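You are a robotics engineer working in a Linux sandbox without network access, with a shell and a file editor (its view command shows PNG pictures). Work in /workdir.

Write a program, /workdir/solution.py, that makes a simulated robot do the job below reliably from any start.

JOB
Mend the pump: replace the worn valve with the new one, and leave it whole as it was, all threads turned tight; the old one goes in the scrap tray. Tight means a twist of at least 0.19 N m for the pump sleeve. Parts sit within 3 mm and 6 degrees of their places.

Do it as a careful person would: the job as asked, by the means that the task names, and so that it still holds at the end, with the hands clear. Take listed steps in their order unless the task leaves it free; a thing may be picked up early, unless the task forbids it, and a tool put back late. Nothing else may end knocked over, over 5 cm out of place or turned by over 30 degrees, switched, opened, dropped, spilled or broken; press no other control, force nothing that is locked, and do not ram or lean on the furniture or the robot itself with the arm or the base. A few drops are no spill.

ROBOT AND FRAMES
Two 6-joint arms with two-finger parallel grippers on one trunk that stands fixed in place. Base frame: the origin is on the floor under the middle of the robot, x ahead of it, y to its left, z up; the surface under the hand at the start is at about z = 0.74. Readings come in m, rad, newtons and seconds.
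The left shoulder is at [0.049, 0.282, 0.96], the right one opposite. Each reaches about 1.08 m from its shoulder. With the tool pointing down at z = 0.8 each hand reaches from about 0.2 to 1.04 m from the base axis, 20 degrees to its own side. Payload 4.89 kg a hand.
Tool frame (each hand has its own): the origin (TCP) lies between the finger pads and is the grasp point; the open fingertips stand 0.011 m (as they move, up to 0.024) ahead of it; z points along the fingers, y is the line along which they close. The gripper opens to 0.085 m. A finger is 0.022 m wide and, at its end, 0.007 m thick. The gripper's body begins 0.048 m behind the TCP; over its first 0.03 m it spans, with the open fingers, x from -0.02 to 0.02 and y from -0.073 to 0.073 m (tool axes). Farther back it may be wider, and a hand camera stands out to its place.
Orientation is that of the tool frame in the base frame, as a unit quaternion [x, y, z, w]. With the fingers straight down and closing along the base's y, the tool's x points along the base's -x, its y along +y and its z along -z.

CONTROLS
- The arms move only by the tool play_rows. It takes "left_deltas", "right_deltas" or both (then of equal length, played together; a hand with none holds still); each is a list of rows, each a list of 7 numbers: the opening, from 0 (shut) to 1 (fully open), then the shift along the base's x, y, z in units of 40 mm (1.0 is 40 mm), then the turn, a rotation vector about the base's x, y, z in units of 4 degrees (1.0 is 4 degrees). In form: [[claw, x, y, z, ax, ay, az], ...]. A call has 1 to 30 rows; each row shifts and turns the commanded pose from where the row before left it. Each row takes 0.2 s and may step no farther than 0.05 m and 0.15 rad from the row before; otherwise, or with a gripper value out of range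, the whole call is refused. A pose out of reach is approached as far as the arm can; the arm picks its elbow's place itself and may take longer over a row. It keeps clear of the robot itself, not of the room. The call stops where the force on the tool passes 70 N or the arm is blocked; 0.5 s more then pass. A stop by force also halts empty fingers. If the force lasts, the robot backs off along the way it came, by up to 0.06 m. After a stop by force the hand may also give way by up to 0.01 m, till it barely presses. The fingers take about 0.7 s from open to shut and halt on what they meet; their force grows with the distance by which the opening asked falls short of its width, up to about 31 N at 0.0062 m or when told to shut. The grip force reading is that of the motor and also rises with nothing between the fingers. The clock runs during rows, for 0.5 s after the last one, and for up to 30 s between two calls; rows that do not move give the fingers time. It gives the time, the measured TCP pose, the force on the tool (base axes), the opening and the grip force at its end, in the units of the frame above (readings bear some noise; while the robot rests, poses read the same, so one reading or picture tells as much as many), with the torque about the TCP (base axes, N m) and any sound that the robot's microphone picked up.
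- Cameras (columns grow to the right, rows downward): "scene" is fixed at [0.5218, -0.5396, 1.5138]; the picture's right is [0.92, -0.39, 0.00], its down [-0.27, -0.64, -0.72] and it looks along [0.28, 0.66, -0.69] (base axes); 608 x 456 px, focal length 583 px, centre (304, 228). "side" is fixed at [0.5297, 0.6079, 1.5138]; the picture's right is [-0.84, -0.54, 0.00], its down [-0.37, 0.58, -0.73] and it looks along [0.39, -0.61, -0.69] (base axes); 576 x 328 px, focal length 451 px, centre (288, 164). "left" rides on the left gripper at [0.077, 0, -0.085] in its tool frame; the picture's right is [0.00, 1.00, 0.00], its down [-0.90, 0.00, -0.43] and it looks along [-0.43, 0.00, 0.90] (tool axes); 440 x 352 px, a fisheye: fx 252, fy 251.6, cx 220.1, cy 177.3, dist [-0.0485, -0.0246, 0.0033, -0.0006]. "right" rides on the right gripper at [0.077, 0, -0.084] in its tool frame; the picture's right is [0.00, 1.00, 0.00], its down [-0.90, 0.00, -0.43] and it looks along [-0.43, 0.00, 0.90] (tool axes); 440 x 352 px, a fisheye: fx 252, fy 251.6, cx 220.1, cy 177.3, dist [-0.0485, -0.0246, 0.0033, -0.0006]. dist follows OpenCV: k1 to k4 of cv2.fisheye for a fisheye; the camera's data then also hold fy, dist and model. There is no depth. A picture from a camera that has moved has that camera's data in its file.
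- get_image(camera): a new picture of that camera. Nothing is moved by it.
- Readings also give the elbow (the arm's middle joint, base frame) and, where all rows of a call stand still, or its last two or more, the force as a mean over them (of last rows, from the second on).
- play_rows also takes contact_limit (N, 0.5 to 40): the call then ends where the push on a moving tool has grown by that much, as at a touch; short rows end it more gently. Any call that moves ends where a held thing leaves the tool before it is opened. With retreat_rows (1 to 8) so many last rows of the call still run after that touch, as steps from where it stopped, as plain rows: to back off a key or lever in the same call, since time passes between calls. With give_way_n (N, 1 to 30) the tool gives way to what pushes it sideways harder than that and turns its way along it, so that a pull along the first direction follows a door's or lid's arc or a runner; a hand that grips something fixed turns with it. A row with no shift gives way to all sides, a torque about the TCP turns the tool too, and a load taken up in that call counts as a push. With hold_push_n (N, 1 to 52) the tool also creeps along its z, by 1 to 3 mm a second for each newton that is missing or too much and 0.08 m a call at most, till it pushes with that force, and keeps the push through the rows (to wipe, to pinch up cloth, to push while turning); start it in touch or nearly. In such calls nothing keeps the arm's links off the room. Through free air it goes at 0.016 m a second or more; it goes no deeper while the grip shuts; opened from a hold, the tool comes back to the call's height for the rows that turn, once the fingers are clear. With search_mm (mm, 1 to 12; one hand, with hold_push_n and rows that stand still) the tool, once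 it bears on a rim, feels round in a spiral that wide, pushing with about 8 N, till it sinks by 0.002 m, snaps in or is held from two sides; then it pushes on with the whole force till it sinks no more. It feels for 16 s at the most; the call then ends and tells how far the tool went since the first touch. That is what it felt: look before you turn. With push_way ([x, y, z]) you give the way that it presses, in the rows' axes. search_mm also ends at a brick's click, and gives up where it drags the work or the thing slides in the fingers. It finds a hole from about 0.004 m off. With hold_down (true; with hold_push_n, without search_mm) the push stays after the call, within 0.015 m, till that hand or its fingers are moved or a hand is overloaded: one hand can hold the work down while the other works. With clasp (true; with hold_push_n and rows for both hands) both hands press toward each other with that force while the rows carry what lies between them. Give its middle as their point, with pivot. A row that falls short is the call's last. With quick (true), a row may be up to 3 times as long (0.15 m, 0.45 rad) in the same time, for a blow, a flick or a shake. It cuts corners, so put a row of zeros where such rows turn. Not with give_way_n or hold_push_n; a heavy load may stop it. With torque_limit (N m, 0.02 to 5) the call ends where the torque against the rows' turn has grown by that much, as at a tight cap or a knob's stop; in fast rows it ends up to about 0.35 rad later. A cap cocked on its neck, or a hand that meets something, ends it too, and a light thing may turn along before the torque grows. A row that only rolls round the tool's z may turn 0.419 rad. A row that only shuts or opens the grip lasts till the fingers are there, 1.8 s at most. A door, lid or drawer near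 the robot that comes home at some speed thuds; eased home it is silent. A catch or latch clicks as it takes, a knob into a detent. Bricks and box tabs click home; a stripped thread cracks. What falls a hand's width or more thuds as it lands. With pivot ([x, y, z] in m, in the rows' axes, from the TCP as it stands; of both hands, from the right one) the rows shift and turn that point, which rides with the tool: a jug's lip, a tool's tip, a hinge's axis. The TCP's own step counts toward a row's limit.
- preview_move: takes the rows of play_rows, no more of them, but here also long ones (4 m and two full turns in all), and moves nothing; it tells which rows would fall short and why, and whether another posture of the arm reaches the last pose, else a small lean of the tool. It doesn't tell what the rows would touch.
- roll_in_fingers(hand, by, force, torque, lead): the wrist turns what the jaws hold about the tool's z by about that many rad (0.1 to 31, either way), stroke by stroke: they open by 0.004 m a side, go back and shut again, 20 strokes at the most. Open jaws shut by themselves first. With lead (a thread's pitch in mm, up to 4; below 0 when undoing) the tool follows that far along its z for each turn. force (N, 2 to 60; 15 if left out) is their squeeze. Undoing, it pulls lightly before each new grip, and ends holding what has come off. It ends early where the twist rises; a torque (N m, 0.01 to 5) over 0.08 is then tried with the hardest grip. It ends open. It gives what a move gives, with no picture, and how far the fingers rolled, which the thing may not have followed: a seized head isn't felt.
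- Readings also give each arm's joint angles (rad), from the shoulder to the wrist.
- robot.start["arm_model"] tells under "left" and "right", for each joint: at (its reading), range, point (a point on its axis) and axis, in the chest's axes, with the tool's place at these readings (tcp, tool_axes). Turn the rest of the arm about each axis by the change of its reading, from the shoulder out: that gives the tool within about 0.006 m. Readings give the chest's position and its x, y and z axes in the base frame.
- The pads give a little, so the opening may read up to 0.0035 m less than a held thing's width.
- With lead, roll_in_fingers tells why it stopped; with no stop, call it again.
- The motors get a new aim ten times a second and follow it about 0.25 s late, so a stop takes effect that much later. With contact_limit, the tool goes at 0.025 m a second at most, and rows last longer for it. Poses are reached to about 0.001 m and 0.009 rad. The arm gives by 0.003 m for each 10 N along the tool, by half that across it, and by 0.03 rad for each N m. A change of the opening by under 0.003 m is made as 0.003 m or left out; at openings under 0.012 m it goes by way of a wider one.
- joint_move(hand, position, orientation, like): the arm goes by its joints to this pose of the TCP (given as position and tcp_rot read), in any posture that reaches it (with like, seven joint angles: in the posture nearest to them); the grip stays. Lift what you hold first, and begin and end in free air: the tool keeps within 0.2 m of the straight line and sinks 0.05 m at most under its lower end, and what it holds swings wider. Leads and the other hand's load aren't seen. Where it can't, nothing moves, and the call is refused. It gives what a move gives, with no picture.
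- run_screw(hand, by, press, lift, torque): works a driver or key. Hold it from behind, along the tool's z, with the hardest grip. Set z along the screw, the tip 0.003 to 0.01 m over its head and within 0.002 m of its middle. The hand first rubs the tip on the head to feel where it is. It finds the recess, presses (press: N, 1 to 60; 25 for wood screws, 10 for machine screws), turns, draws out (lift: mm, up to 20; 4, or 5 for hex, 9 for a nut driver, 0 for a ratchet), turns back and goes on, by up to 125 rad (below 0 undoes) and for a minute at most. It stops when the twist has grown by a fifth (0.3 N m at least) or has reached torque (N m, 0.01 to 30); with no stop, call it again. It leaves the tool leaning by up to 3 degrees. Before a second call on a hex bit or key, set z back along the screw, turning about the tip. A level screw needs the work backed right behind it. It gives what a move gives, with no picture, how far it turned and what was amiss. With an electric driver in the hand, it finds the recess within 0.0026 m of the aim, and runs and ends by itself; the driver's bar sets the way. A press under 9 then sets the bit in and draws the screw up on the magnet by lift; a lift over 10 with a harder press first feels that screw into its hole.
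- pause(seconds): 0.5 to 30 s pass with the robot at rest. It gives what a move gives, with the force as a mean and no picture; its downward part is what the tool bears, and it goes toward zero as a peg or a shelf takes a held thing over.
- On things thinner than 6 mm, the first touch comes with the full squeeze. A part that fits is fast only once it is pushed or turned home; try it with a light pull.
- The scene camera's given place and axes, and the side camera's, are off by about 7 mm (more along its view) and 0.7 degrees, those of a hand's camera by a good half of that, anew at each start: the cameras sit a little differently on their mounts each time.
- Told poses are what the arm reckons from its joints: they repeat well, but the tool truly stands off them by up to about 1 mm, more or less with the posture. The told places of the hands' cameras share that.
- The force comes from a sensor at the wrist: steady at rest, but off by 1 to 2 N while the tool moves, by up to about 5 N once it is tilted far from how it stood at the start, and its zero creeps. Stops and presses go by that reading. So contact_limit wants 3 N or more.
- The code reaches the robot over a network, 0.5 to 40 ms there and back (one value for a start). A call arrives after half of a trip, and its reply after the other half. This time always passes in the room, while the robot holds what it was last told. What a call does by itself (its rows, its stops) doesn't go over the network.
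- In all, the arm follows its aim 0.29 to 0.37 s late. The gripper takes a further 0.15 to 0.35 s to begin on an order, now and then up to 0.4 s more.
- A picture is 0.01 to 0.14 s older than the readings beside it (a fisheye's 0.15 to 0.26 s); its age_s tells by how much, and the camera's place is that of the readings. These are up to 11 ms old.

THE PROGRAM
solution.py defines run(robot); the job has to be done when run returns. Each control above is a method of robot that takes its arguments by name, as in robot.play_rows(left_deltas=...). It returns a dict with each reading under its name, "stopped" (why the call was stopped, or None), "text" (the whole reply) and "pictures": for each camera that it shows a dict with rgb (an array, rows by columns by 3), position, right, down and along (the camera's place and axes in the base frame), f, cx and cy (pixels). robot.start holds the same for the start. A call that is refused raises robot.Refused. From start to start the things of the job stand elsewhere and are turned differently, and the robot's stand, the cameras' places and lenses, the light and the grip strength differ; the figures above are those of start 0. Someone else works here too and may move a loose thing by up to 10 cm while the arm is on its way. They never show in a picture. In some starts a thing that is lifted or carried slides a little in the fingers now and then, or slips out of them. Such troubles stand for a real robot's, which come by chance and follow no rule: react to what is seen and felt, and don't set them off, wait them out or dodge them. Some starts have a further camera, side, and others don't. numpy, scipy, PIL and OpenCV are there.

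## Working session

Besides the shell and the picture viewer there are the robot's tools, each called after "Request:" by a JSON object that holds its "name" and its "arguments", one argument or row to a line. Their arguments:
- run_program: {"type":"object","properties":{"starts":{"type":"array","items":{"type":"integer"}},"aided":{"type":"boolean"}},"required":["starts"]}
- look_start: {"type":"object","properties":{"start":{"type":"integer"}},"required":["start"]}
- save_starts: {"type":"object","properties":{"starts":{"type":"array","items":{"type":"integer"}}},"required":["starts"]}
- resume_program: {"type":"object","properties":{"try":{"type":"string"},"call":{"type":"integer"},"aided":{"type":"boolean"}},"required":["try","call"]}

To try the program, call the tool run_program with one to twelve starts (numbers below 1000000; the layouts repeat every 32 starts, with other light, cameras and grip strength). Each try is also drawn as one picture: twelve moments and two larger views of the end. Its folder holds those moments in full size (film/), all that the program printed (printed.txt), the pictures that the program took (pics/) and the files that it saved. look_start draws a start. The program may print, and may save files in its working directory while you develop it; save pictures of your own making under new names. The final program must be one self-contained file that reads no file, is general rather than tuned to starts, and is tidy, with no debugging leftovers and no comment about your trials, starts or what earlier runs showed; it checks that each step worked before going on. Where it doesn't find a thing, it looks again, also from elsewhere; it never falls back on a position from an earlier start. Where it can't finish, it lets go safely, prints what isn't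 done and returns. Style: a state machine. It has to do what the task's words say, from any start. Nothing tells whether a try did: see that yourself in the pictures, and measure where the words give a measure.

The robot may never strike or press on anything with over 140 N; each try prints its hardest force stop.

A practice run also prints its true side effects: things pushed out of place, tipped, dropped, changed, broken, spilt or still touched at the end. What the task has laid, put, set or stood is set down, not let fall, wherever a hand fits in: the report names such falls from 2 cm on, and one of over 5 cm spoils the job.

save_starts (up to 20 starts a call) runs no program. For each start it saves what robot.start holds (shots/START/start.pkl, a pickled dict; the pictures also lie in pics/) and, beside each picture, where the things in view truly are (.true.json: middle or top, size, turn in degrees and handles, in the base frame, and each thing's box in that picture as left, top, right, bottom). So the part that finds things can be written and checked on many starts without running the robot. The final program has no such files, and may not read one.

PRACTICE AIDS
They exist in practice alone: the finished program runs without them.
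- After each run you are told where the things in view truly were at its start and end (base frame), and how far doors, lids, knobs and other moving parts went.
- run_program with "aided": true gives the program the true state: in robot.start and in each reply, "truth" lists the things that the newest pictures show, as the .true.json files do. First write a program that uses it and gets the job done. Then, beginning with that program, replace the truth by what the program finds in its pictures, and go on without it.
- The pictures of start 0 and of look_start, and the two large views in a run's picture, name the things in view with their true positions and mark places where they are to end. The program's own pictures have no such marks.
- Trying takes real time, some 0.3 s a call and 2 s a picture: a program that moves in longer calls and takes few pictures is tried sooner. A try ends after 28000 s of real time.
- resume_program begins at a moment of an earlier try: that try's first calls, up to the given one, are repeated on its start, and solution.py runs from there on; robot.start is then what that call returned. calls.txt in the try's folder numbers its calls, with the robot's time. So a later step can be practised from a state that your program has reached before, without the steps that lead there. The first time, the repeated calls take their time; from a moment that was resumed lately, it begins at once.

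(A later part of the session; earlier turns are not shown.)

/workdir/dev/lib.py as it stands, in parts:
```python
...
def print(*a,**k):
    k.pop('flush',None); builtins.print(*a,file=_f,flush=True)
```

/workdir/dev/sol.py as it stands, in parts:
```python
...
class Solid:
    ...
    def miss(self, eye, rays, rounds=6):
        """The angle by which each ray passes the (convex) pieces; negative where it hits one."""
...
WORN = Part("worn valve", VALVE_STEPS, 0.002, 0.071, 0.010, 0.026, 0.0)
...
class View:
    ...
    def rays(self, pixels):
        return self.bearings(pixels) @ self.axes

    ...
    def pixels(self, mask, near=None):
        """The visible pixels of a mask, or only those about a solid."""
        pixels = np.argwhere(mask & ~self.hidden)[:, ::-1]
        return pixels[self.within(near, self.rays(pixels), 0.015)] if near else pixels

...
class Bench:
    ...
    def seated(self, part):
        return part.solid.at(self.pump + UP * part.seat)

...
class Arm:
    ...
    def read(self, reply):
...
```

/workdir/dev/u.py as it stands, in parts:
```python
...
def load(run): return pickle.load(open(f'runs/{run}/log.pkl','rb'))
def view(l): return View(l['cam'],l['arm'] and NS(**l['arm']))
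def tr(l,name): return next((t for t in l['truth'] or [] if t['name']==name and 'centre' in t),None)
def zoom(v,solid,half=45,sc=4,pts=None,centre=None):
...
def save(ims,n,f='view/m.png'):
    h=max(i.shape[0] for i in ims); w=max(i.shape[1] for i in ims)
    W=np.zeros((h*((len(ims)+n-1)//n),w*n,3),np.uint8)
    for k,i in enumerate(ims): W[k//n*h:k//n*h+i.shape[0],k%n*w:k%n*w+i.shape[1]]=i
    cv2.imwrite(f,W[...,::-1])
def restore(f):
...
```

Request:
{"name": "run_program", "arguments": {
  "starts": [157,158,159,143,145,147,149,152,160,161,162,163],
  "aided": true
}}

```text
start 157: the program ran to its end; ended at 471 s after 264 calls; force stops 0; side effects: none; picture: runs/025_start157/film.png
truly, at the start (base frame, m): new valve middle [0.806, 0.113, 0.757], turned -13.0 degrees; pump plunger middle [0.89, 0.2, 0.875], turned -90.0 degrees; pump sleeve middle [0.89, 0.2, 0.842], turned -90.0 degrees; scrap tray top [0.852, -0.058, 0.744], turned -62.0 degrees
truly, at the end (base frame, m): new valve middle [0.89, 0.2, 0.828], turned -12.0 degrees; pump bellows middle [0.891, 0.199, 0.842], turned -15.0 degrees; pump plunger middle [0.851, 0.36, 0.757], turned -90.0 degrees; pump sleeve middle [0.75, 0.2, 0.771], turned -90.0 degrees; worn valve middle [0.85, -0.063, 0.761], turned -89.0 degrees; scrap tray top [0.852, -0.058, 0.744], turned -62.0 degrees; pump leaflet middle [1.177, 0.198, 0.873], turned -73.0 degrees; scrap tray middle [0.852, -0.058, 0.751], turned -62.0 degrees

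start 158: the program ran to its end; ended at 529 s after 334 calls; force stops 0; side effects: none; picture: runs/025_start158/film.png
truly, at the start (base frame, m): new valve middle [0.714, 0.284, 0.757], turned 141.0 degrees; pump plunger middle [0.79, 0.2, 0.875], turned -90.0 degrees; pump sleeve middle [0.79, 0.2, 0.842], turned -90.0 degrees; scrap tray top [0.904, -0.007, 0.744], turned -90.0 degrees
truly, at the end (base frame, m): new valve middle [0.79, 0.2, 0.828], turned 140.0 degrees; pump bellows middle [0.791, 0.2, 0.842], turned -98.0 degrees; pump plunger middle [0.792, 0.201, 0.875], turned 133.0 degrees; pump sleeve middle [0.649, 0.201, 0.771], turned -90.0 degrees; worn valve middle [0.905, -0.012, 0.761], turned -91.0 degrees; scrap tray top [0.904, -0.007, 0.744], turned -90.0 degrees; scrap tray middle [0.904, -0.007, 0.751], turned -90.0 degrees; pump leaflet middle [1.14, 0.225, 0.873], turned -90.0 degrees

start 159: the program ran to its end; ended at 824 s after 509 calls; force stops 0; side effects: none; picture: runs/025_start159/film.png
truly, at the start (base frame, m): new valve middle [0.794, -0.186, 0.757], turned -31.0 degrees; pump plunger middle [0.84, 0.1, 0.875], turned -90.0 degrees; pump sleeve middle [0.84, 0.1, 0.842], turned -90.0 degrees; scrap tray top [0.81, -0.06, 0.744], turned -14.0 degrees
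truly, at the end (base frame, m): new valve middle [0.84, 0.1, 0.828], turned -1.0 degrees; valve guide middle [0.762, 0.114, 0.754], turned 15.0 degrees; pump bellows middle [0.72, 0.22, 0.763], turned -90.0 degrees; pump plunger middle [0.841, 0.26, 0.757], turned -90.0 degrees; pump sleeve middle [0.699, 0.1, 0.771], turned -90.0 degrees; worn valve middle [0.806, -0.063, 0.761], turned -90.0 degrees; scrap tray top [0.81, -0.06, 0.744], turned -14.0 degrees
Stopped, because the step 'search' kept failing. Not done: the valve guide isn't in the pump; the pump bellows isn't in the pump; the pump plunger isn't in the pump; the pump sleeve isn't in the pump; the sleeve isn't proven tight.

start 143: the program ran to its end; ended at 473 s after 282 calls; force stops 0; side effects: none; picture: runs/025_start143/film.png
truly, at the start (base frame, m): new valve middle [0.952, -0.03, 0.757], turned -161.0 degrees; pump plunger middle [0.84, 0.15, 0.875], turned -90.0 degrees; pump sleeve middle [0.84, 0.15, 0.842], turned -90.0 degrees; scrap tray top [0.867, -0.15, 0.744], turned -118.0 degrees
truly, at the end (base frame, m): new valve middle [0.84, 0.149, 0.828], turned -116.0 degrees; valve guide middle [0.72, 0.271, 0.754], turned -90.0 degrees; pump bellows middle [0.72, 0.031, 0.763], turned -90.0 degrees; pump plunger middle [0.84, 0.311, 0.757], turned -90.0 degrees; pump sleeve middle [0.7, 0.151, 0.771], turned -90.0 degrees; worn valve middle [0.867, -0.159, 0.761], turned -90.0 degrees; scrap tray top [0.867, -0.15, 0.744], turned -118.0 degrees
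Stopped, because the new valve wasn't found. Not done: the new valve isn't in the pump; the valve guide isn't in the pump; the pump bellows isn't in the pump; the pump plunger isn't in the pump; the pump sleeve isn't in the pump; the sleeve isn't proven tight.

start 145: the program ran to its end; ended at 420 s after 250 calls; force stops 0; side effects: none; picture: runs/025_start145/film.png
truly, at the start (base frame, m): new valve middle [0.882, 0.115, 0.757], turned -113.0 degrees; pump plunger middle [0.79, 0.1, 0.875], turned -90.0 degrees; pump sleeve middle [0.79, 0.1, 0.842], turned -90.0 degrees; scrap tray top [0.907, -0.118, 0.744], turned 132.0 degrees
truly, at the end (base frame, m): new valve middle [0.789, 0.1, 0.828], turned -111.0 degrees; valve guide middle [0.79, 0.101, 0.829], turned -74.0 degrees; pump bellows middle [0.671, -0.02, 0.763], turned -90.0 degrees; pump plunger middle [0.79, 0.26, 0.757], turned -90.0 degrees; pump sleeve middle [0.651, 0.1, 0.771], turned -95.0 degrees; worn valve middle [0.908, -0.122, 0.761], turned -90.0 degrees; scrap tray top [0.907, -0.119, 0.744], turned 132.0 degrees; scrap tray middle [0.907, -0.119, 0.751], turned 132.0 degrees; pump leaflet middle [1.119, 0.136, 0.873], turned -91.0 degrees

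start 147: the program ran to its end; ended at 447 s after 273 calls; force stops 0; side effects: none; picture: runs/025_start147/film.png
truly, at the start (base frame, m): new valve middle [0.973, -0.003, 0.757], turned -115.0 degrees; pump plunger middle [0.79, 0.1, 0.875], turned -90.0 degrees; pump sleeve middle [0.79, 0.1, 0.842], turned -90.0 degrees; scrap tray top [0.771, -0.166, 0.744], turned -28.0 degrees; scrap tray middle [0.771, -0.166, 0.751], turned -28.0 degrees
truly, at the end (base frame, m): new valve middle [0.79, 0.1, 0.828], turned -53.0 degrees; valve guide middle [0.79, 0.101, 0.829], turned -133.0 degrees; pump bellows middle [0.668, 0.22, 0.763], turned -90.0 degrees; pump plunger middle [0.79, 0.26, 0.757], turned -90.0 degrees; pump sleeve middle [0.65, 0.1, 0.771], turned -90.0 degrees; worn valve middle [0.771, -0.169, 0.761], turned -90.0 degrees; scrap tray top [0.771, -0.166, 0.744], turned -28.0 degrees; scrap tray middle [0.771, -0.166, 0.751], turned -28.0 degrees; pump leaflet middle [1.138, -0.003, 0.873], turned -92.0 degrees

start 149: the program ran to its end; ended at 518 s after 315 calls; force stops 0; side effects: none; picture: runs/025_start149/film.png
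truly, at the start (base frame, m): new valve middle [0.896, -0.187, 0.757], turned -27.0 degrees; pump plunger middle [0.79, 0.05, 0.875], turned -90.0 degrees; pump sleeve middle [0.79, 0.05, 0.842], turned -90.0 degrees; scrap tray top [0.658, -0.05, 0.744], turned -154.0 degrees; scrap tray middle [0.658, -0.05, 0.751], turned -154.0 degrees
truly, at the end (base frame, m): new valve middle [0.79, 0.05, 0.828], turned 20.0 degrees; pump bellows middle [0.789, 0.05, 0.842], turned -90.0 degrees; pump plunger middle [0.911, 0.519, 0.761], turned -115.0 degrees; pump sleeve middle [0.651, 0.099, 0.771], turned -90.0 degrees; worn valve middle [0.653, -0.048, 0.761], turned -90.0 degrees; scrap tray top [0.657, -0.05, 0.744], turned -154.0 degrees
Stopped, because the step 'pick_up' kept failing. Not done: the pump plunger isn't in the pump; the pump sleeve isn't in the pump; the sleeve isn't proven tight.

start 152: the program ran to its end; ended at 733 s after 362 calls; force stops 0; side effects: none; picture: runs/025_start152/film.png
truly, at the start (base frame, m): new valve middle [0.628, 0.105, 0.757], turned 100.0 degrees; pump plunger middle [0.74, 0.15, 0.875], turned -90.0 degrees; pump sleeve middle [0.74, 0.15, 0.842], turned -90.0 degrees; scrap tray top [0.861, -0.188, 0.744], turned -70.0 degrees
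truly, at the end (base frame, m): new valve middle [0.74, 0.15, 0.828], turned 96.0 degrees; pump plunger middle [0.739, 0.15, 0.875], turned -77.0 degrees; pump sleeve middle [0.74, 0.15, 0.842], turned -73.0 degrees; worn valve middle [0.859, -0.191, 0.761], turned -105.0 degrees; scrap tray top [0.861, -0.188, 0.744], turned -70.0 degrees; pump leaflet middle [1.008, 0.167, 0.873], turned -103.0 degrees; scrap tray middle [0.861, -0.188, 0.751], turned -70.0 degrees

start 160: the program ran to its end; ended at 761 s after 450 calls; force stops 0; side effects: none; picture: runs/025_start160/film.png
truly, at the start (base frame, m): new valve middle [0.954, 0.072, 0.757], turned 80.0 degrees; pump plunger middle [0.79, 0.1, 0.875], turned -90.0 degrees; pump sleeve middle [0.79, 0.1, 0.842], turned -90.0 degrees; scrap tray top [0.724, -0.129, 0.744], turned -38.0 degrees; scrap tray middle [0.724, -0.129, 0.751], turned -38.0 degrees
truly, at the end (base frame, m): new valve middle [0.79, 0.1, 0.828], turned 140.0 degrees; valve guide middle [0.79, 0.1, 0.829], turned -90.0 degrees; pump bellows middle [0.487, 0.504, 0.759], turned -27.0 degrees; pump plunger middle [0.79, 0.26, 0.757], turned -90.0 degrees; pump sleeve middle [0.65, 0.1, 0.771], turned -89.0 degrees; worn valve middle [0.725, -0.135, 0.761], turned -90.0 degrees; scrap tray top [0.724, -0.129, 0.744], turned -38.0 degrees
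Stopped, because the step 'search' kept failing. Not done: the pump bellows isn't in the pump; the pump plunger isn't in the pump; the pump sleeve isn't in the pump; the sleeve isn't proven tight.

start 161: the program ran to its end; ended at 462 s after 282 calls; force stops 0; side effects: none; picture: runs/025_start161/film.png
truly, at the start (base frame, m): new valve middle [0.905, 0.194, 0.757], turned -59.0 degrees; pump plunger middle [0.79, 0.2, 0.875], turned -90.0 degrees; pump sleeve middle [0.79, 0.2, 0.842], turned -90.0 degrees; scrap tray top [0.716, -0.038, 0.744], turned -73.0 degrees; scrap tray middle [0.716, -0.038, 0.751], turned -73.0 degrees
truly, at the end (base frame, m): new valve middle [0.786, 0.203, 0.828], turned -32.0 degrees; valve guide middle [0.64, 0.09, 0.754], turned -90.0 degrees; pump bellows middle [0.67, 0.32, 0.763], turned -90.0 degrees; pump plunger middle [0.79, 0.36, 0.757], turned -91.0 degrees; pump sleeve middle [0.65, 0.2, 0.771], turned -90.0 degrees; worn valve middle [0.713, -0.041, 0.761], turned -90.0 degrees; scrap tray top [0.716, -0.038, 0.744], turned -73.0 degrees
Stopped, because the new valve wasn't found. Not done: the new valve isn't in the pump; the valve guide isn't in the pump; the pump bellows isn't in the pump; the pump plunger isn't in the pump; the pump sleeve isn't in the pump; the sleeve isn't proven tight.

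start 162: the program ran to its end; ended at 460 s after 293 calls; force stops 0; side effects: none; picture: runs/025_start162/film.png
truly, at the start (base frame, m): new valve middle [0.894, 0.008, 0.757], turned -131.0 degrees; pump plunger middle [0.79, 0.1, 0.875], turned -90.0 degrees; pump sleeve middle [0.79, 0.1, 0.842], turned -90.0 degrees; scrap tray top [0.708, -0.167, 0.744], turned -151.0 degrees; scrap tray middle [0.708, -0.167, 0.751], turned -151.0 degrees
truly, at the end (base frame, m): new valve middle [0.789, 0.099, 0.828], turned -103.0 degrees; valve guide middle [0.79, 0.099, 0.829], turned -135.0 degrees; pump bellows middle [0.66, -0.01, 0.763], turned -97.0 degrees; pump plunger middle [0.79, 0.26, 0.757], turned -91.0 degrees; pump sleeve middle [0.65, 0.1, 0.771], turned -90.0 degrees; worn valve middle [0.704, -0.189, 0.761], turned -90.0 degrees; scrap tray top [0.708, -0.167, 0.744], turned -151.0 degrees; scrap tray middle [0.708, -0.167, 0.751], turned -151.0 degrees; pump leaflet middle [1.129, 0.19, 0.873], turned -85.0 degrees

start 163: the program ran to its end; ended at 272 s after 157 calls; force stops 0; side effects: none; picture: runs/025_start163/film.png
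truly, at the start (base frame, m): new valve middle [0.868, 0.222, 0.757], turned -117.0 degrees; pump plunger middle [0.74, 0.2, 0.875], turned -90.0 degrees; pump sleeve middle [0.74, 0.2, 0.842], turned -90.0 degrees; scrap tray top [0.792, -0.101, 0.744], turned 0.0 degrees; scrap tray middle [0.792, -0.101, 0.751], turned 0.0 degrees
truly, at the end (base frame, m): new valve middle [0.868, 0.222, 0.757], turned -117.0 degrees; valve guide middle [0.62, 0.32, 0.754], turned -90.0 degrees; pump bellows middle [0.71, 0.04, 0.763], turned -90.0 degrees; pump plunger middle [0.739, 0.36, 0.757], turned -90.0 degrees; pump sleeve middle [0.601, 0.2, 0.771], turned -95.0 degrees; worn valve middle [0.758, 0.055, 0.749], turned 152.0 degrees; scrap tray top [0.792, -0.101, 0.744], turned 0.0 degrees
Stopped, because no grip on the worn valve is in reach. Not done: the worn valve isn't in the tray; the new valve isn't in the pump; the valve guide isn't in the pump; the pump bellows isn't in the pump; the pump plunger isn't in the pump; the pump sleeve isn't in the pump; the sleeve isn't proven tight.
```

```bash
cd /workdir && for s in 143 161 163 149; do echo "--- $s"; grep SCEN runs/025_start$s/log.txt; grep -B3 -A22 -m1 -E "DROP|left the tool" runs/025_start$s/log.txt | cut -c1-160 ; done
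```

```text
--- 143
SCENARIO valve guide edge
--- 161
SCENARIO new valve edge
   track True at [0.9051, 0.1945, 0.757] tilt 0 az -0 err [0.1, 0.5, 0.0] truetilt 0
   take True 0.0105 [0.3, -0.0, 44.1] y -0.0
== put_in new valve pump t=263 call 147
   DROP at [0.794 0.2   0.891] call 149
  !! Setback('a part slipped out of the fingers')
== recover new valve pump t=271 call 152
== check_seat new valve pump t=276 call 156
   feel None off [0.5, 0.3] F [0.8, -0.6, 0.3] w 0.0 yaw 0 lean 0 [0.786, 0.203, 0.828]
== search new valve None t=286 call 162
  !! Setback('there is no clear way for the arm')
== recover new valve None t=326 call 192
== search new valve None t=330 call 195
  !! Setback('there is no clear way for the arm')
== recover new valve None t=371 call 225
== search new valve None t=376 call 228
   identify False [ 0.382 -0.059  0.751] False
   identify False [ 0.381 -0.211  0.751] False
== give_up new valve None t=457 call 281
END t=462 calls 282 real 219
--- 163
SCENARIO pump sleeve edge
   plan left tray [0.74  0.2   0.855] yaw 0 lean 0
   take True 0.0104 [-0.1, -0.0, 43.7] y -0.4
== set_down worn valve tray t=230 call 122
   stop: play_rows stopped in row 11 (left hand): the held thing left the tool; the commanded pose is now the measured one
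   sound ['thud']
  !! Setback('a part slipped out of the fingers')
== recover worn valve tray t=234 call 124
== search worn valve None t=238 call 128
   identify True [0.759 0.053 0.751] at [0.7584, 0.0553, 0.7496] tilt 109 az 109 err [0.4, 0.3, 0.6] truetilt 104
== pick_up worn valve tray t=248 call 137
  !! plan Setback('no grip on the worn valve is in reach')
  !! Setback('no grip on the worn valve is in reach')
== recover worn valve tray t=248 call 137
== pick_up worn valve tray t=252 call 140
  !! plan Setback('no grip on the worn valve is in reach')
  !! Setback('no grip on the worn valve is in reach')
== recover worn valve tray t=252 call 140
== pick_up worn valve tray t=255 call 143
  !! plan Setback('no grip on the worn valve is in reach')
  !! Setback('no grip on the worn valve is in reach')
== recover worn valve tray t=255 call 143
== pick_up worn valve tray t=258 call 146
  !! plan Setback('no grip on the worn valve is in reach')
  !! Setback('no grip on the worn valve is in reach')
== recover worn valve tray t=258 call 146
== pick_up worn valve tray t=261 call 149
--- 149
SCENARIO pump plunger edge
   track True at [0.7904, 0.2111, 0.757] tilt 0 az -180 err [0.4, 2.1, -0.0] truetilt 0
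   take True 0.0363 [0.9, -0.0, 38.4] y -0.0
== put_in pump plunger pump t=418 call 243
   DROP at [0.791 0.078 0.923] call 245
   sound ['thud']
  !! Setback('a part slipped out of the fingers')
== recover pump plunger pump t=427 call 248
== check_seat pump plunger pump t=432 call 252
   feel None off [-1.1, 1.1] F [0.6, 0.2, 0.4] w 0.014 yaw 0 lean 0 [0.917, 0.507, 0.761]
== search pump plunger None t=442 call 258
   identify True [0.934 0.532 0.751] at [0.9243, 0.5157, 0.7564] tilt 109 az -53 err [7.3, 8.7, -4.6] truetilt 103
== pick_up pump plunger aside t=452 call 267
   plan left on its side [0.932 0.506 0.769] yaw -53 lean 10
   track True at [0.921, 0.508, 0.7564] tilt 109 az -53 err [4.0, 1.0, -4.6] truetilt 103
== recover pump plunger aside t=459 call 270
== pick_up pump plunger aside t=463 call 274
   plan left on its side [0.929 0.498 0.769] yaw -53 lean 10
   track True at [0.9203, 0.5053, 0.7564] tilt 109 az -52 err [3.3, -1.7, -4.6] truetilt 103
   track True at [0.9214, 0.5041, 0.7564] tilt 109 az -57 err [4.4, -2.9, -4.6] truetilt 103
   take False 0.0133 False y 1.8
  !! Setback('the fingers missed the pump plunger')
== recover pump plunger aside t=473 call 282
== search pump plunger None t=477 call 286
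   identify True [0.917 0.524 0.751] at [0.9123, 0.5196, 0.7632] tilt 104 az 166 err [1.3, 0.6, 2.2] truetilt 103
== pick_up pump plunger aside t=496 call 297
  !! plan Setback('no grip on the pump plunger is in reach')
```

```bash
cd /workdir && for s in 159 160; do echo "--- $s"; grep SCEN runs/025_start$s/log.txt; grep -A26 -m1 -E "DROP|left the tool" runs/025_start$s/log.txt | cut -c1-160 ; done; for s in 157 158 145 147 152 162; do echo "--- $s"; grep SCEN runs/025_start$s/log.txt; grep -A40 -m1 -E "DROP|left the tool" runs/025_start$s/log.txt | grep -vE "^   (track True|take True|stop|sound)" | cut -c1-120 | head -16; done
```

```text
--- 159
SCENARIO valve guide edge
   DROP at [0.823 0.089 0.904] call 213
  !! Setback('a part slipped out of the fingers')
== recover valve guide pump t=370 call 216
== check_seat valve guide pump t=375 call 220
   feel None off [0.1, 0.3] F [-0.4, 0.3, 1.4] w 0.0148 yaw 0 lean 0 [0.762, 0.114, 0.754]
== search valve guide None t=386 call 226
   identify False [0.763 0.117 0.749] False
  !! Setback('no hand can look at that place')
== recover valve guide None t=397 call 235
== search valve guide None t=401 call 238
   identify False [0.763 0.114 0.749] False
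   identify False [0.477 0.264 0.749] False
   identify False [0.763 0.114 0.749] False
   identify False [0.763 0.118 0.749] False
  !! Setback('no hand can look at that place')
== recover valve guide None t=455 call 274
== search valve guide None t=458 call 277
   identify False [0.763 0.118 0.749] False
   identify False [ 0.425 -0.08   0.749] False
   identify False [0.763 0.113 0.749] False
   identify False [0.466 0.235 0.749] False
   identify False [ 0.569 -0.217  0.749] False
  !! Setback('no hand can look at that place')
== recover valve guide None t=525 call 319
== search valve guide None t=528 call 322
   identify False [0.763 0.114 0.749] False
  !! Setback('there is no clear way for the arm')
--- 160
SCENARIO pump bellows edge
   DROP at [0.779 0.111 0.908] call 217
  !! Setback('a part slipped out of the fingers')
== recover pump bellows pump t=374 call 220
== check_seat pump bellows pump t=378 call 224
   feel None off [-0.9, 0.1] F [0.9, -0.5, 0.8] w 0.0248 yaw 0 lean 0 [0.487, 0.504, 0.759]
== search pump bellows None t=388 call 230
   identify False [0.777 0.04  0.755] False
   identify False [ 1.255 -0.209  0.755] False
   identify False [0.39  0.105 0.755] False
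   identify False [ 0.387 -0.06   0.755] False
  !! Setback('no hand can look at that place')
== recover pump bellows None t=458 call 271
== search pump bellows None t=461 call 274
   identify False [ 0.776 -0.562  0.755] False
  !! Setback('there is no clear way for the arm')
== recover pump bellows None t=483 call 289
== search pump bellows None t=488 call 292
   identify False [ 1.274 -0.231  0.755] False
   identify False [ 0.39  -0.015  0.755] False
   identify False [0.83  0.672 0.755] False
  !! Setback('there is no clear way for the arm')
== recover pump bellows None t=538 call 321
== search pump bellows None t=543 call 324
   identify False [ 0.387 -0.103  0.755] False
   identify False [ 1.275 -0.233  0.755] False
  !! Setback('there is no clear way for the arm')
== recover pump bellows None t=586 call 350
--- 157
SCENARIO pump bellows edge
   DROP at [0.882 0.207 0.908] call 194
  !! Setback('a part slipped out of the fingers')
== recover pump bellows pump t=352 call 197
== check_seat pump bellows pump t=357 call 201
   feel None off [-0.5, 0.1] F [0.7, 0.0, 0.4] w 0.0248 yaw 0 lean 0 [0.809, 0.163, 0.758]
== search pump bellows None t=367 call 207
   identify True [0.81  0.164 0.755] at [0.8095, 0.1639, 0.7604] tilt 86 az -169 err [0.5, 0.9, 2.4] truetilt 90
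== pick_up pump bellows aside t=379 call 216
   plan left aside [0.807 0.163 0.777] yaw 11 lean 0
== set_down pump bellows aside t=392 call 225
   feel 1.7 off [0.1, -0.0] F [-1.6, -0.3, 0.2] w 0.0367 yaw -105 lean 67 [0.77, 0.081, 0.768]
== pick_up pump bellows pump t=411 call 237
   plan left pump [0.765 0.067 0.782] yaw -135 lean 0
== put_in pump bellows pump t=425 call 246
   feel 7.3 off [0.4, 0.1] F [1.6, -0.1, 0.7] w 0.0367 yaw 0 lean 0 [0.889, 0.2, 0.849]
   round True [0.8943 0.1999 0.8623]
--- 158
SCENARIO pump plunger edge
   DROP at [0.792 0.206 0.922] call 241
  !! Setback('a part slipped out of the fingers')
== recover pump plunger pump t=397 call 244
== check_seat pump plunger pump t=401 call 248
   feel None off [0.2, -0.5] F [-0.1, -0.1, 0.1] w 0.0141 yaw 0 lean 0 [0.825, 0.444, 0.757]
== search pump plunger None t=411 call 254
   identify True [0.834 0.454 0.751] at [0.8291, 0.4446, 0.757] tilt 180 az 180 err [4.1, 0.6, 0.0] truetilt 180
== pick_up pump plunger aside t=421 call 263
   plan left on its side [0.82  0.442 0.78 ] yaw 15 lean -40
== set_down pump plunger aside t=435 call 272
   feel -4.6 off [0.7, 0.0] F [-0.3, 1.0, -0.2] w 0.0456 yaw 30 lean 36 [0.79, 0.361, 0.761]
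== search pump plunger None t=448 call 280
   identify True [0.799 0.357 0.751] at [0.7939, 0.3596, 0.7627] tilt 104 az -151 err [2.9, 0.6, 1.7] truetilt 103
== pick_up pump plunger aside t=460 call 289
   plan left aside [0.78  0.352 0.776] yaw 29 lean -20
== set_down pump plunger aside t=472 call 298
--- 145
SCENARIO valve guide edge
   DROP at [0.772 0.118 0.904] call 195
  !! Setback('a part slipped out of the fingers')
== recover valve guide pump t=337 call 198
== check_seat valve guide pump t=342 call 202
   feel None off [0.5, -0.3] F [-0.2, -0.5, -0.1] w 0.0148 yaw 0 lean 0 [0.621, 0.264, 0.754]
== search valve guide None t=353 call 208
   identify False [ 1.181 -0.177  0.749] False
   identify True [0.621 0.262 0.749] at [0.6204, 0.2636, 0.754] tilt 0 az 180 err [-0.6, -0.4, -0.0] truetilt 0
== pick_up valve guide pump t=383 call 225
   plan left pump [0.62  0.264 0.779] yaw -30 lean 0
== put_in valve guide pump t=395 call 234
   feel -0.4 off [0.0, 0.5] F [0.3, 0.2, 0.6] w 0.02 yaw 0 lean -0 [0.79, 0.1, 0.829]
== check_seat valve guide pump t=411 call 244
   feel 0.2 off [-0.4, -0.2] F [0.3, 0.0, 0.7] w 0.0151 yaw 0 lean 0 [0.79, 0.101, 0.829]
RECOVERED {'name': 'valve guide', 'centre': [0.79, 0.101, 0.829], 'size': [0.039, 0.039, 0.028], 'yaw': -74.0, 'tilt': 0
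END t=420 calls 250 real 211
--- 147
SCENARIO valve guide edge
   DROP at [0.783 0.092 0.904] call 194
  !! Setback('a part slipped out of the fingers')
== recover valve guide pump t=327 call 197
== check_seat valve guide pump t=331 call 201
   feel None off [-0.0, 0.2] F [0.2, -0.5, 1.3] w 0.0148 yaw 0 lean 0 [0.707, 0.012, 0.754]
== search valve guide None t=342 call 207
   identify False [1.22  0.366 0.749] False
   identify True [0.712 0.017 0.749] at [0.7104, 0.0163, 0.7538] tilt 94 az -113 err [3.4, 4.3, -0.2] truetilt 111
== pick_up valve guide aside t=366 call 224
   plan left aside [0.705 0.004 0.77 ] yaw 67 lean -20
== set_down valve guide aside t=379 call 233
   feel 1.5 off [-0.3, -0.1] F [0.4, -3.2, 5.2] w 0.0209 yaw -105 lean 64 [0.67, -0.02, 0.761]
== pick_up valve guide pump t=400 call 246
   plan left pump [ 0.67  -0.022  0.779] yaw -135 lean 0
== put_in valve guide pump t=412 call 255
   feel 12.3 off [-0.4, -0.0] F [-1.2, -0.7, 1.6] w 0.0209 yaw 0 lean 0 [0.792, 0.101, 0.842]
--- 152
SCENARIO pump sleeve edge
  !! Setback('a part slipped out of the fingers')
== recover pump plunger pump t=413 call 239
== search pump plunger None t=417 call 243
   identify True [0.741 0.295 0.751] at [0.7399, 0.295, 0.757] tilt 0 az -0 err [-0.1, 1.0, 0.0] truetilt 0
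== pick_up pump plunger pump t=428 call 252
   plan left pump [0.74  0.295 0.778] yaw -30 lean 0
== put_in pump plunger pump t=441 call 261
   feel -0.2 off [0.0, -0.6] F [-0.6, 0.4, 1.2] w 0.036 yaw 0 lean 0 [0.74, 0.15, 0.875]
== check_seat pump plunger pump t=454 call 270
   feel 0.9 off [-0.1, -0.0] F [-0.2, 1.0, 1.6] w 0.0144 yaw 0 lean 0 [0.74, 0.15, 0.875]
== pick_up pump sleeve pump t=463 call 276
   plan left pump [0.601 0.201 0.79 ] yaw 0 lean 0
== put_in pump sleeve pump t=475 call 285
   DROP at [0.735 0.152 0.961] call 287
  !! Setback('a part slipped out of the fingers')
== recover pump sleeve pump t=485 call 290
--- 162
SCENARIO valve guide edge
   DROP at [0.779 0.112 0.904] call 219
  !! Setback('a part slipped out of the fingers')
== recover valve guide pump t=357 call 222
== check_seat valve guide pump t=361 call 226
   feel None off [0.1, -0.3] F [-0.2, 0.3, 0.2] w 0.0149 yaw 0 lean 0 [0.595, 0.222, 0.754]
== search valve guide None t=372 call 232
   identify False [ 1.242 -0.205  0.749] False
   identify True [0.596 0.225 0.749] at [0.5968, 0.2221, 0.754] tilt 100 az -141 err [1.8, 0.1, -0.0] truetilt 111
== pick_up valve guide aside t=399 call 249
   plan left aside [0.587 0.214 0.77 ] yaw 39 lean -20
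== set_down valve guide aside t=410 call 258
   feel -2.4 off [0.2, 0.2] F [0.9, -0.9, 3.7] w 0.0208 yaw 45 lean 62 [0.67, 0.22, 0.761]
== pick_up valve guide pump t=424 call 268
   plan left pump [0.672 0.222 0.779] yaw 15 lean 0
== put_in valve guide pump t=436 call 277
   feel 0.0 off [-0.0, -0.1] F [-1.4, 0.2, 0.6] w 0.0208 yaw 0 lean -0 [0.79, 0.099, 0.829]
```

```bash
cd /workdir && grep -A16 -m1 "pick_up new valve" runs/025_start143/log.txt | cut -c1-170; cat > /tmp/a.py <<'E'
exec(open('dev/u.py').read())
ims=[]
for r,name,st in (('025_start143','new valve','search'),('025_start161','new valve','search'),('025_start163','worn valve','search'),('025_start159','valve guide','search')):
    L=load(r); k=[i for i,l in enumerate(L) if l['state']==st and l['part']==name and l['n']>100]
    for i in k[:3]:
        l=L[i]; t=tr(l,name) or next(tr(x,name) for x in L[::-1] if tr(x,name)); print(r,l['n'],t)
        ims.append(zoom(view(l),None,60,3,centre=np.array(t['centre'])))
save(ims,3)
E
python3 /tmp/a.py
```

```text
== pick_up new valve pump t=298 call 161
   plan left aside [ 0.942 -0.03   0.782] yaw -15 lean -30
   track True at [0.9507, -0.0317, 0.757] tilt 0 az -0 err [-1.3, -1.7, 0.0] truetilt 0
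   track True at [0.9506, -0.0315, 0.757] tilt 0 az 180 err [-1.4, -1.5, 0.0] truetilt 0
   take True 0.0099 [13.1, 0.0, 40.9] y 0.8
== set_down new valve pump t=310 call 170
   feel 0.8 off [-0.2, 0.4] F [0.4, 0.1, 0.1] w 0.0099 yaw 0 lean -30 [0.63, 0.231, 0.757]
   track True at [0.6302, 0.2303, 0.757] tilt 0 az -0 err [0.2, -0.7, 0.0] truetilt 0
== pick_up new valve pump t=328 call 182
   plan left pump [0.63  0.23  0.784] yaw -30 lean 0
   track True at [0.6303, 0.2298, 0.757] tilt 0 az -0 err [0.3, -1.2, 0.0] truetilt 0
   track True at [0.6305, 0.2298, 0.757] tilt 0 az -0 err [0.5, -1.2, 0.0] truetilt 0
   take True 0.0099 [-0.9, 0.0, 44.0] y 0.2
== put_in new valve pump t=339 call 191
   feel -0.2 off [-0.3, 0.0] F [0.3, 0.2, 0.6] w 0.0099 yaw 0 lean 0 [0.839, 0.149, 0.828]
== check_seat new valve pump t=354 call 201
   feel None off [-0.8, -0.2] F [-0.4, 0.4, 2.3] w 0.0 yaw 0 lean 0 [0.84, 0.149, 0.827]
025_start143 210 {'name': 'new valve', 'centre': [0.84, 0.149, 0.828], 'size': [0.026, 0.026, 0.034], 'yaw': -116.0, 'tilt': 0, 'foot_top_z': [0.811, 0.845]}
025_start143 213 {'name': 'new valve', 'centre': [0.84, 0.149, 0.828], 'size': [0.026, 0.026, 0.034], 'yaw': -116.0, 'tilt': 0, 'foot_top_z': [0.811, 0.845]}
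025_start143 216 {'name': 'new valve', 'centre': [0.84, 0.149, 0.828], 'size': [0.026, 0.026, 0.034], 'yaw': -116.0, 'tilt': 0, 'foot_top_z': [0.811, 0.845]}
025_start161 165 {'name': 'new valve', 'centre': [0.786, 0.203, 0.828], 'size': [0.026, 0.026, 0.034], 'yaw': -32.0, 'tilt': 70, 'foot_top_z': [0.808, 0.848]}
025_start161 168 {'name': 'new valve', 'centre': [0.786, 0.203, 0.828], 'size': [0.026, 0.026, 0.034], 'yaw': -32.0, 'tilt': 70, 'foot_top_z': [0.808, 0.848]}
025_start161 171 {'name': 'new valve', 'centre': [0.786, 0.203, 0.828], 'size': [0.026, 0.026, 0.034], 'yaw': -32.0, 'tilt': 70, 'foot_top_z': [0.808, 0.848]}
025_start163 131 {'name': 'worn valve', 'centre': [0.758, 0.055, 0.749], 'size': [0.026, 0.026, 0.034], 'yaw': 152.0, 'tilt': 104, 'foot_top_z': [0.73, 0.768]}
025_start163 134 {'name': 'worn valve', 'centre': [0.758, 0.055, 0.749], 'size': [0.026, 0.026, 0.034], 'yaw': 152.0, 'tilt': 104, 'foot_top_z': [0.73, 0.768]}
025_start163 137 {'name': 'worn valve', 'centre': [0.758, 0.055, 0.749], 'size': [0.026, 0.026, 0.034], 'yaw': 152.0, 'tilt': 104, 'foot_top_z': [0.73, 0.768]}
025_start159 196 {'name': 'valve guide', 'centre': [0.742, 0.029, 0.754], 'size': [0.039, 0.039, 0.028], 'yaw': -89.0, 'tilt': 0, 'foot_top_z': [0.74, 0.768]}
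025_start159 199 {'name': 'valve guide', 'centre': [0.742, 0.029, 0.754], 'size': [0.039, 0.039, 0.028], 'yaw': -89.0, 'tilt': 0, 'foot_top_z': [0.74, 0.768]}
025_start159 202 {'name': 'valve guide', 'centre': [0.742, 0.029, 0.754], 'size': [0.039, 0.039, 0.028], 'yaw': -89.0, 'tilt': 0, 'foot_top_z': [0.74, 0.768]}
```

View /workdir/view/m.png

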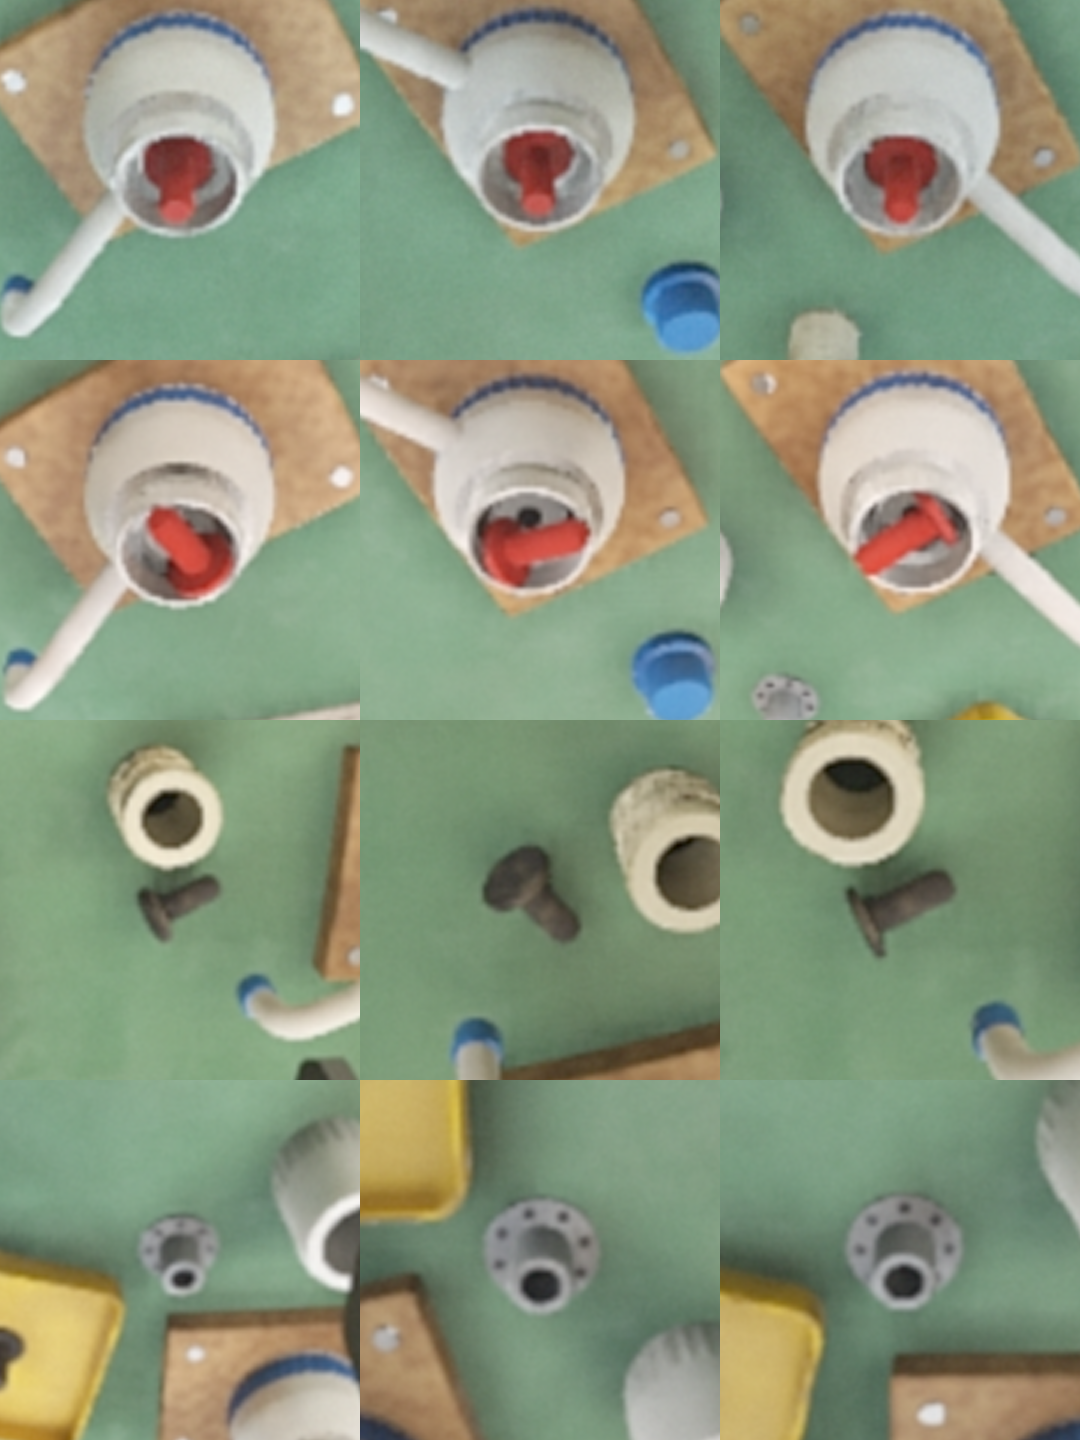

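```bash
cd /workdir && cat > /tmp/a.py <<'E'
exec(open('dev/u.py').read())
ims=[]
def cls(v):
    c=np.zeros(v.rgb.shape,np.float32); c[v.green]=(0,120,0); c[v.wood]=(120,70,0); c[v.yellow]=(220,220,0); c[v.red]=(255,0,0); c[v.blue]=(0,0,255); c[v.hidden]//=2; return c
for r,name,n0,idx in (('025_start159','valve guide',226,(0,1,2)),('025_start149','pump plunger',258,(0,1,2))):
    L=load(r); k=[i for i,l in enumerate(L) if l['part']==name and l['n']>n0]
    for mode in (0,1):
      for i in idx:
        l=L[k[i]]; t=tr(l,name) or next(tr(x,name) for x in L[::-1] if tr(x,name)); v=view(l)
        if mode: v.rgb=cls(v)
        else: print(r,l['n'],t)
        ims.append(zoom(v,None,60,3,centre=np.array(t['centre'])))
save(ims,3)
E
python3 /tmp/a.py
```

```text
025_start159 229 {'name': 'valve guide', 'centre': [0.762, 0.114, 0.754], 'size': [0.039, 0.039, 0.028], 'yaw': 15.0, 'tilt': 0, 'foot_top_z': [0.74, 0.768]}
025_start159 232 {'name': 'valve guide', 'centre': [0.762, 0.114, 0.754], 'size': [0.039, 0.039, 0.028], 'yaw': 15.0, 'tilt': 0, 'foot_top_z': [0.74, 0.768]}
025_start159 235 {'name': 'valve guide', 'centre': [0.762, 0.114, 0.754], 'size': [0.039, 0.039, 0.028], 'yaw': 15.0, 'tilt': 0, 'foot_top_z': [0.74, 0.768]}
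025_start149 261 {'name': 'pump plunger', 'centre': [0.917, 0.507, 0.761], 'size': [0.046, 0.046, 0.034], 'yaw': -103.0, 'tilt': 103, 'foot_top_z': [0.726, 0.796]}
025_start149 264 {'name': 'pump plunger', 'centre': [0.917, 0.507, 0.761], 'size': [0.046, 0.046, 0.034], 'yaw': -103.0, 'tilt': 103, 'foot_top_z': [0.726, 0.796]}
025_start149 267 {'name': 'pump plunger', 'centre': [0.917, 0.507, 0.761], 'size': [0.046, 0.046, 0.034], 'yaw': -103.0, 'tilt': 103, 'foot_top_z': [0.726, 0.796]}
```

View /workdir/view/m.png

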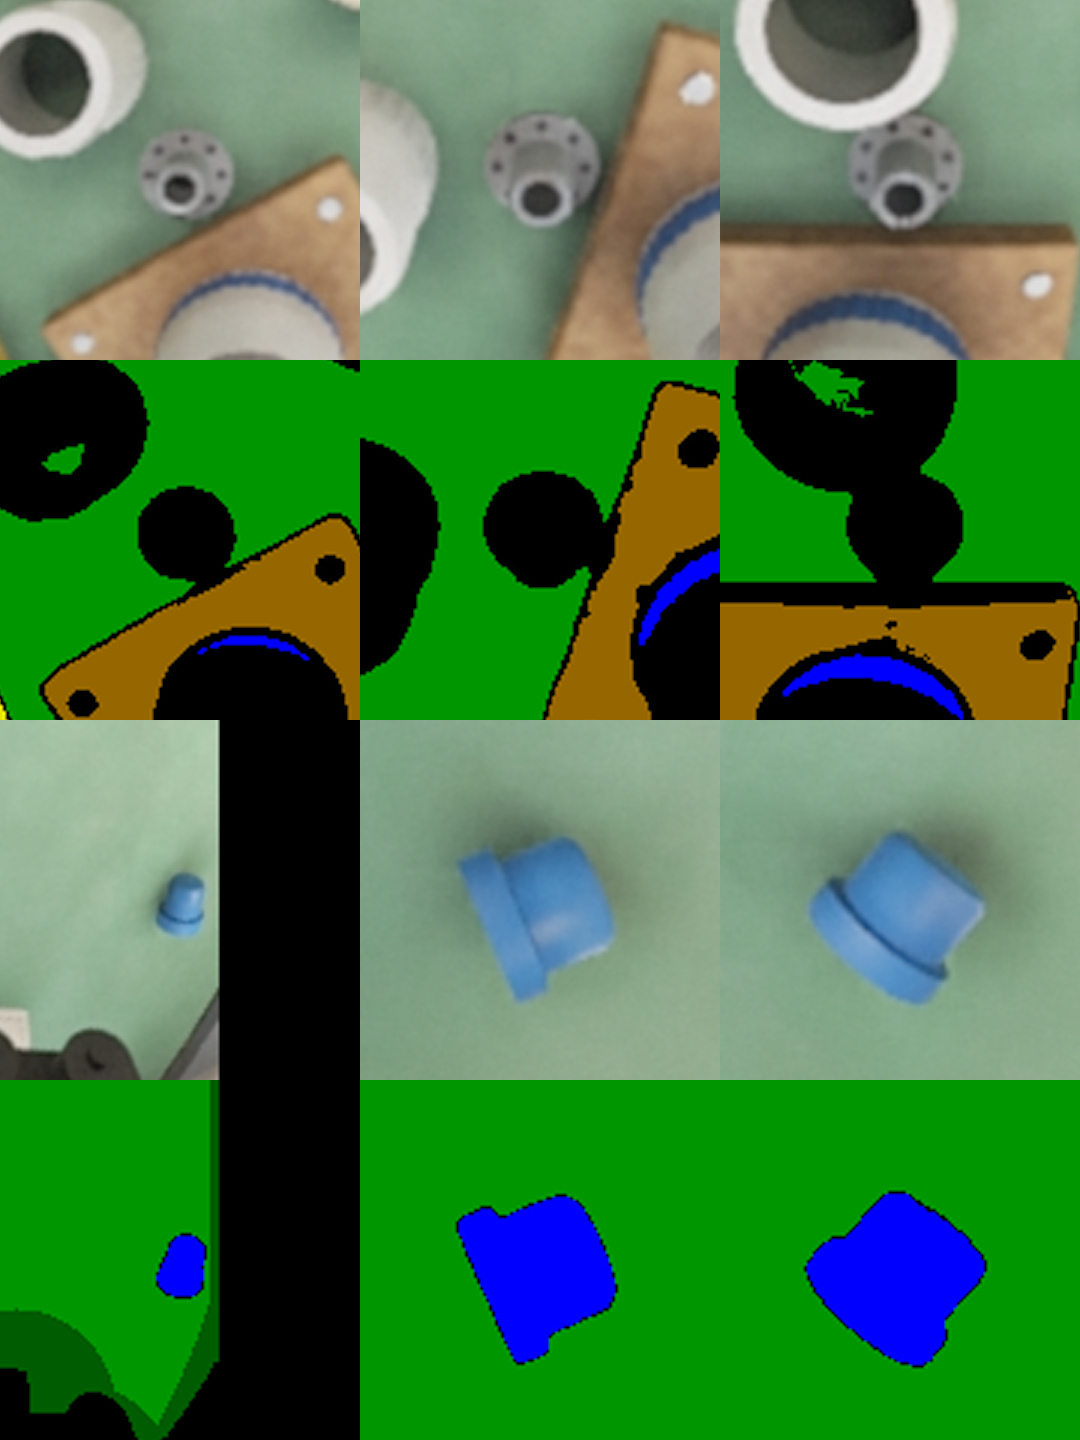

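```bash
cd /workdir && cat > /tmp/a.py <<'E'
exec(open('dev/u.py').read())
ims=[];ms=[]
for r in sorted(glob.glob('runs/024_*'))[:12]:
    L=load(r[5:]); l=next(l for l in L if l['state']=='take_off' and l['part']=='worn valve'); v=view(l)
    j,d=restore(r+'/bench.pkl'); s=j.bench.seated(WORN)
    ims.append(zoom(v,s,45,2))
    sm=np.log(cv2.GaussianBlur(v.rgb,(0,0),.7)+4)[...,1]; tab=np.median(sm[v.green]); light=sm-tab
    px=v.pixels(np.ones_like(v.green),s); e=s.miss(v.eye,v.rays(px))*v.focal[0]; li=light[px[:,1],px[:,0]]
    print(r,np.percentile(li[e<-2],[10,50,70,90]),np.percentile(li[(e>3)&(e<12)],[1,10,50]))
    v.rgb=np.dstack([(light<-.8)*255.,(light<-.6)*255.,(light<-.4)*255.]).astype(np.float32); ms.append(zoom(v,None,45,2,centre=s.middle))
save(ims[:6]+ms[:6]+ims[6:]+ms[6:],6)
E
python3 /tmp/a.py
```

```text
runs/024_start128 [-1.53 -1.3  -0.77 -0.6 ] [-1.14 -0.92 -0.14]
runs/024_start129 [-1.47 -1.24 -0.78 -0.64] [-0.83 -0.71 -0.13]
runs/024_start144 [-1.4  -1.21 -0.78 -0.63] [-0.99 -0.76 -0.16]
runs/024_start146 [-1.13 -0.88 -0.76 -0.57] [-0.56 -0.26 -0.02]
runs/024_start150 [-1.34 -1.12 -0.61 -0.48] [-0.74 -0.54 -0.01]
runs/024_start151 [-1.52 -1.22 -0.71 -0.59] [-0.87 -0.71 -0.08]
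runs/024_start153 [-1.39 -1.11 -0.7  -0.57] [-0.73 -0.57 -0.02]
runs/024_start154 [-1.56 -1.37 -0.84 -0.57] [-0.79 -0.59 -0.08]
runs/024_start155 [-1.41 -1.13 -0.65 -0.52] [-0.66 -0.51 -0.07]
runs/024_start156 [-1.47 -1.25 -0.89 -0.54] [-0.88 -0.6  -0.06]
runs/024_start178 [-1.34 -1.08 -0.98 -0.69] [-0.44 -0.37  0.05]
runs/024_start210 [-1.26 -0.95 -0.85 -0.62] [-0.45 -0.33  0.04]
```

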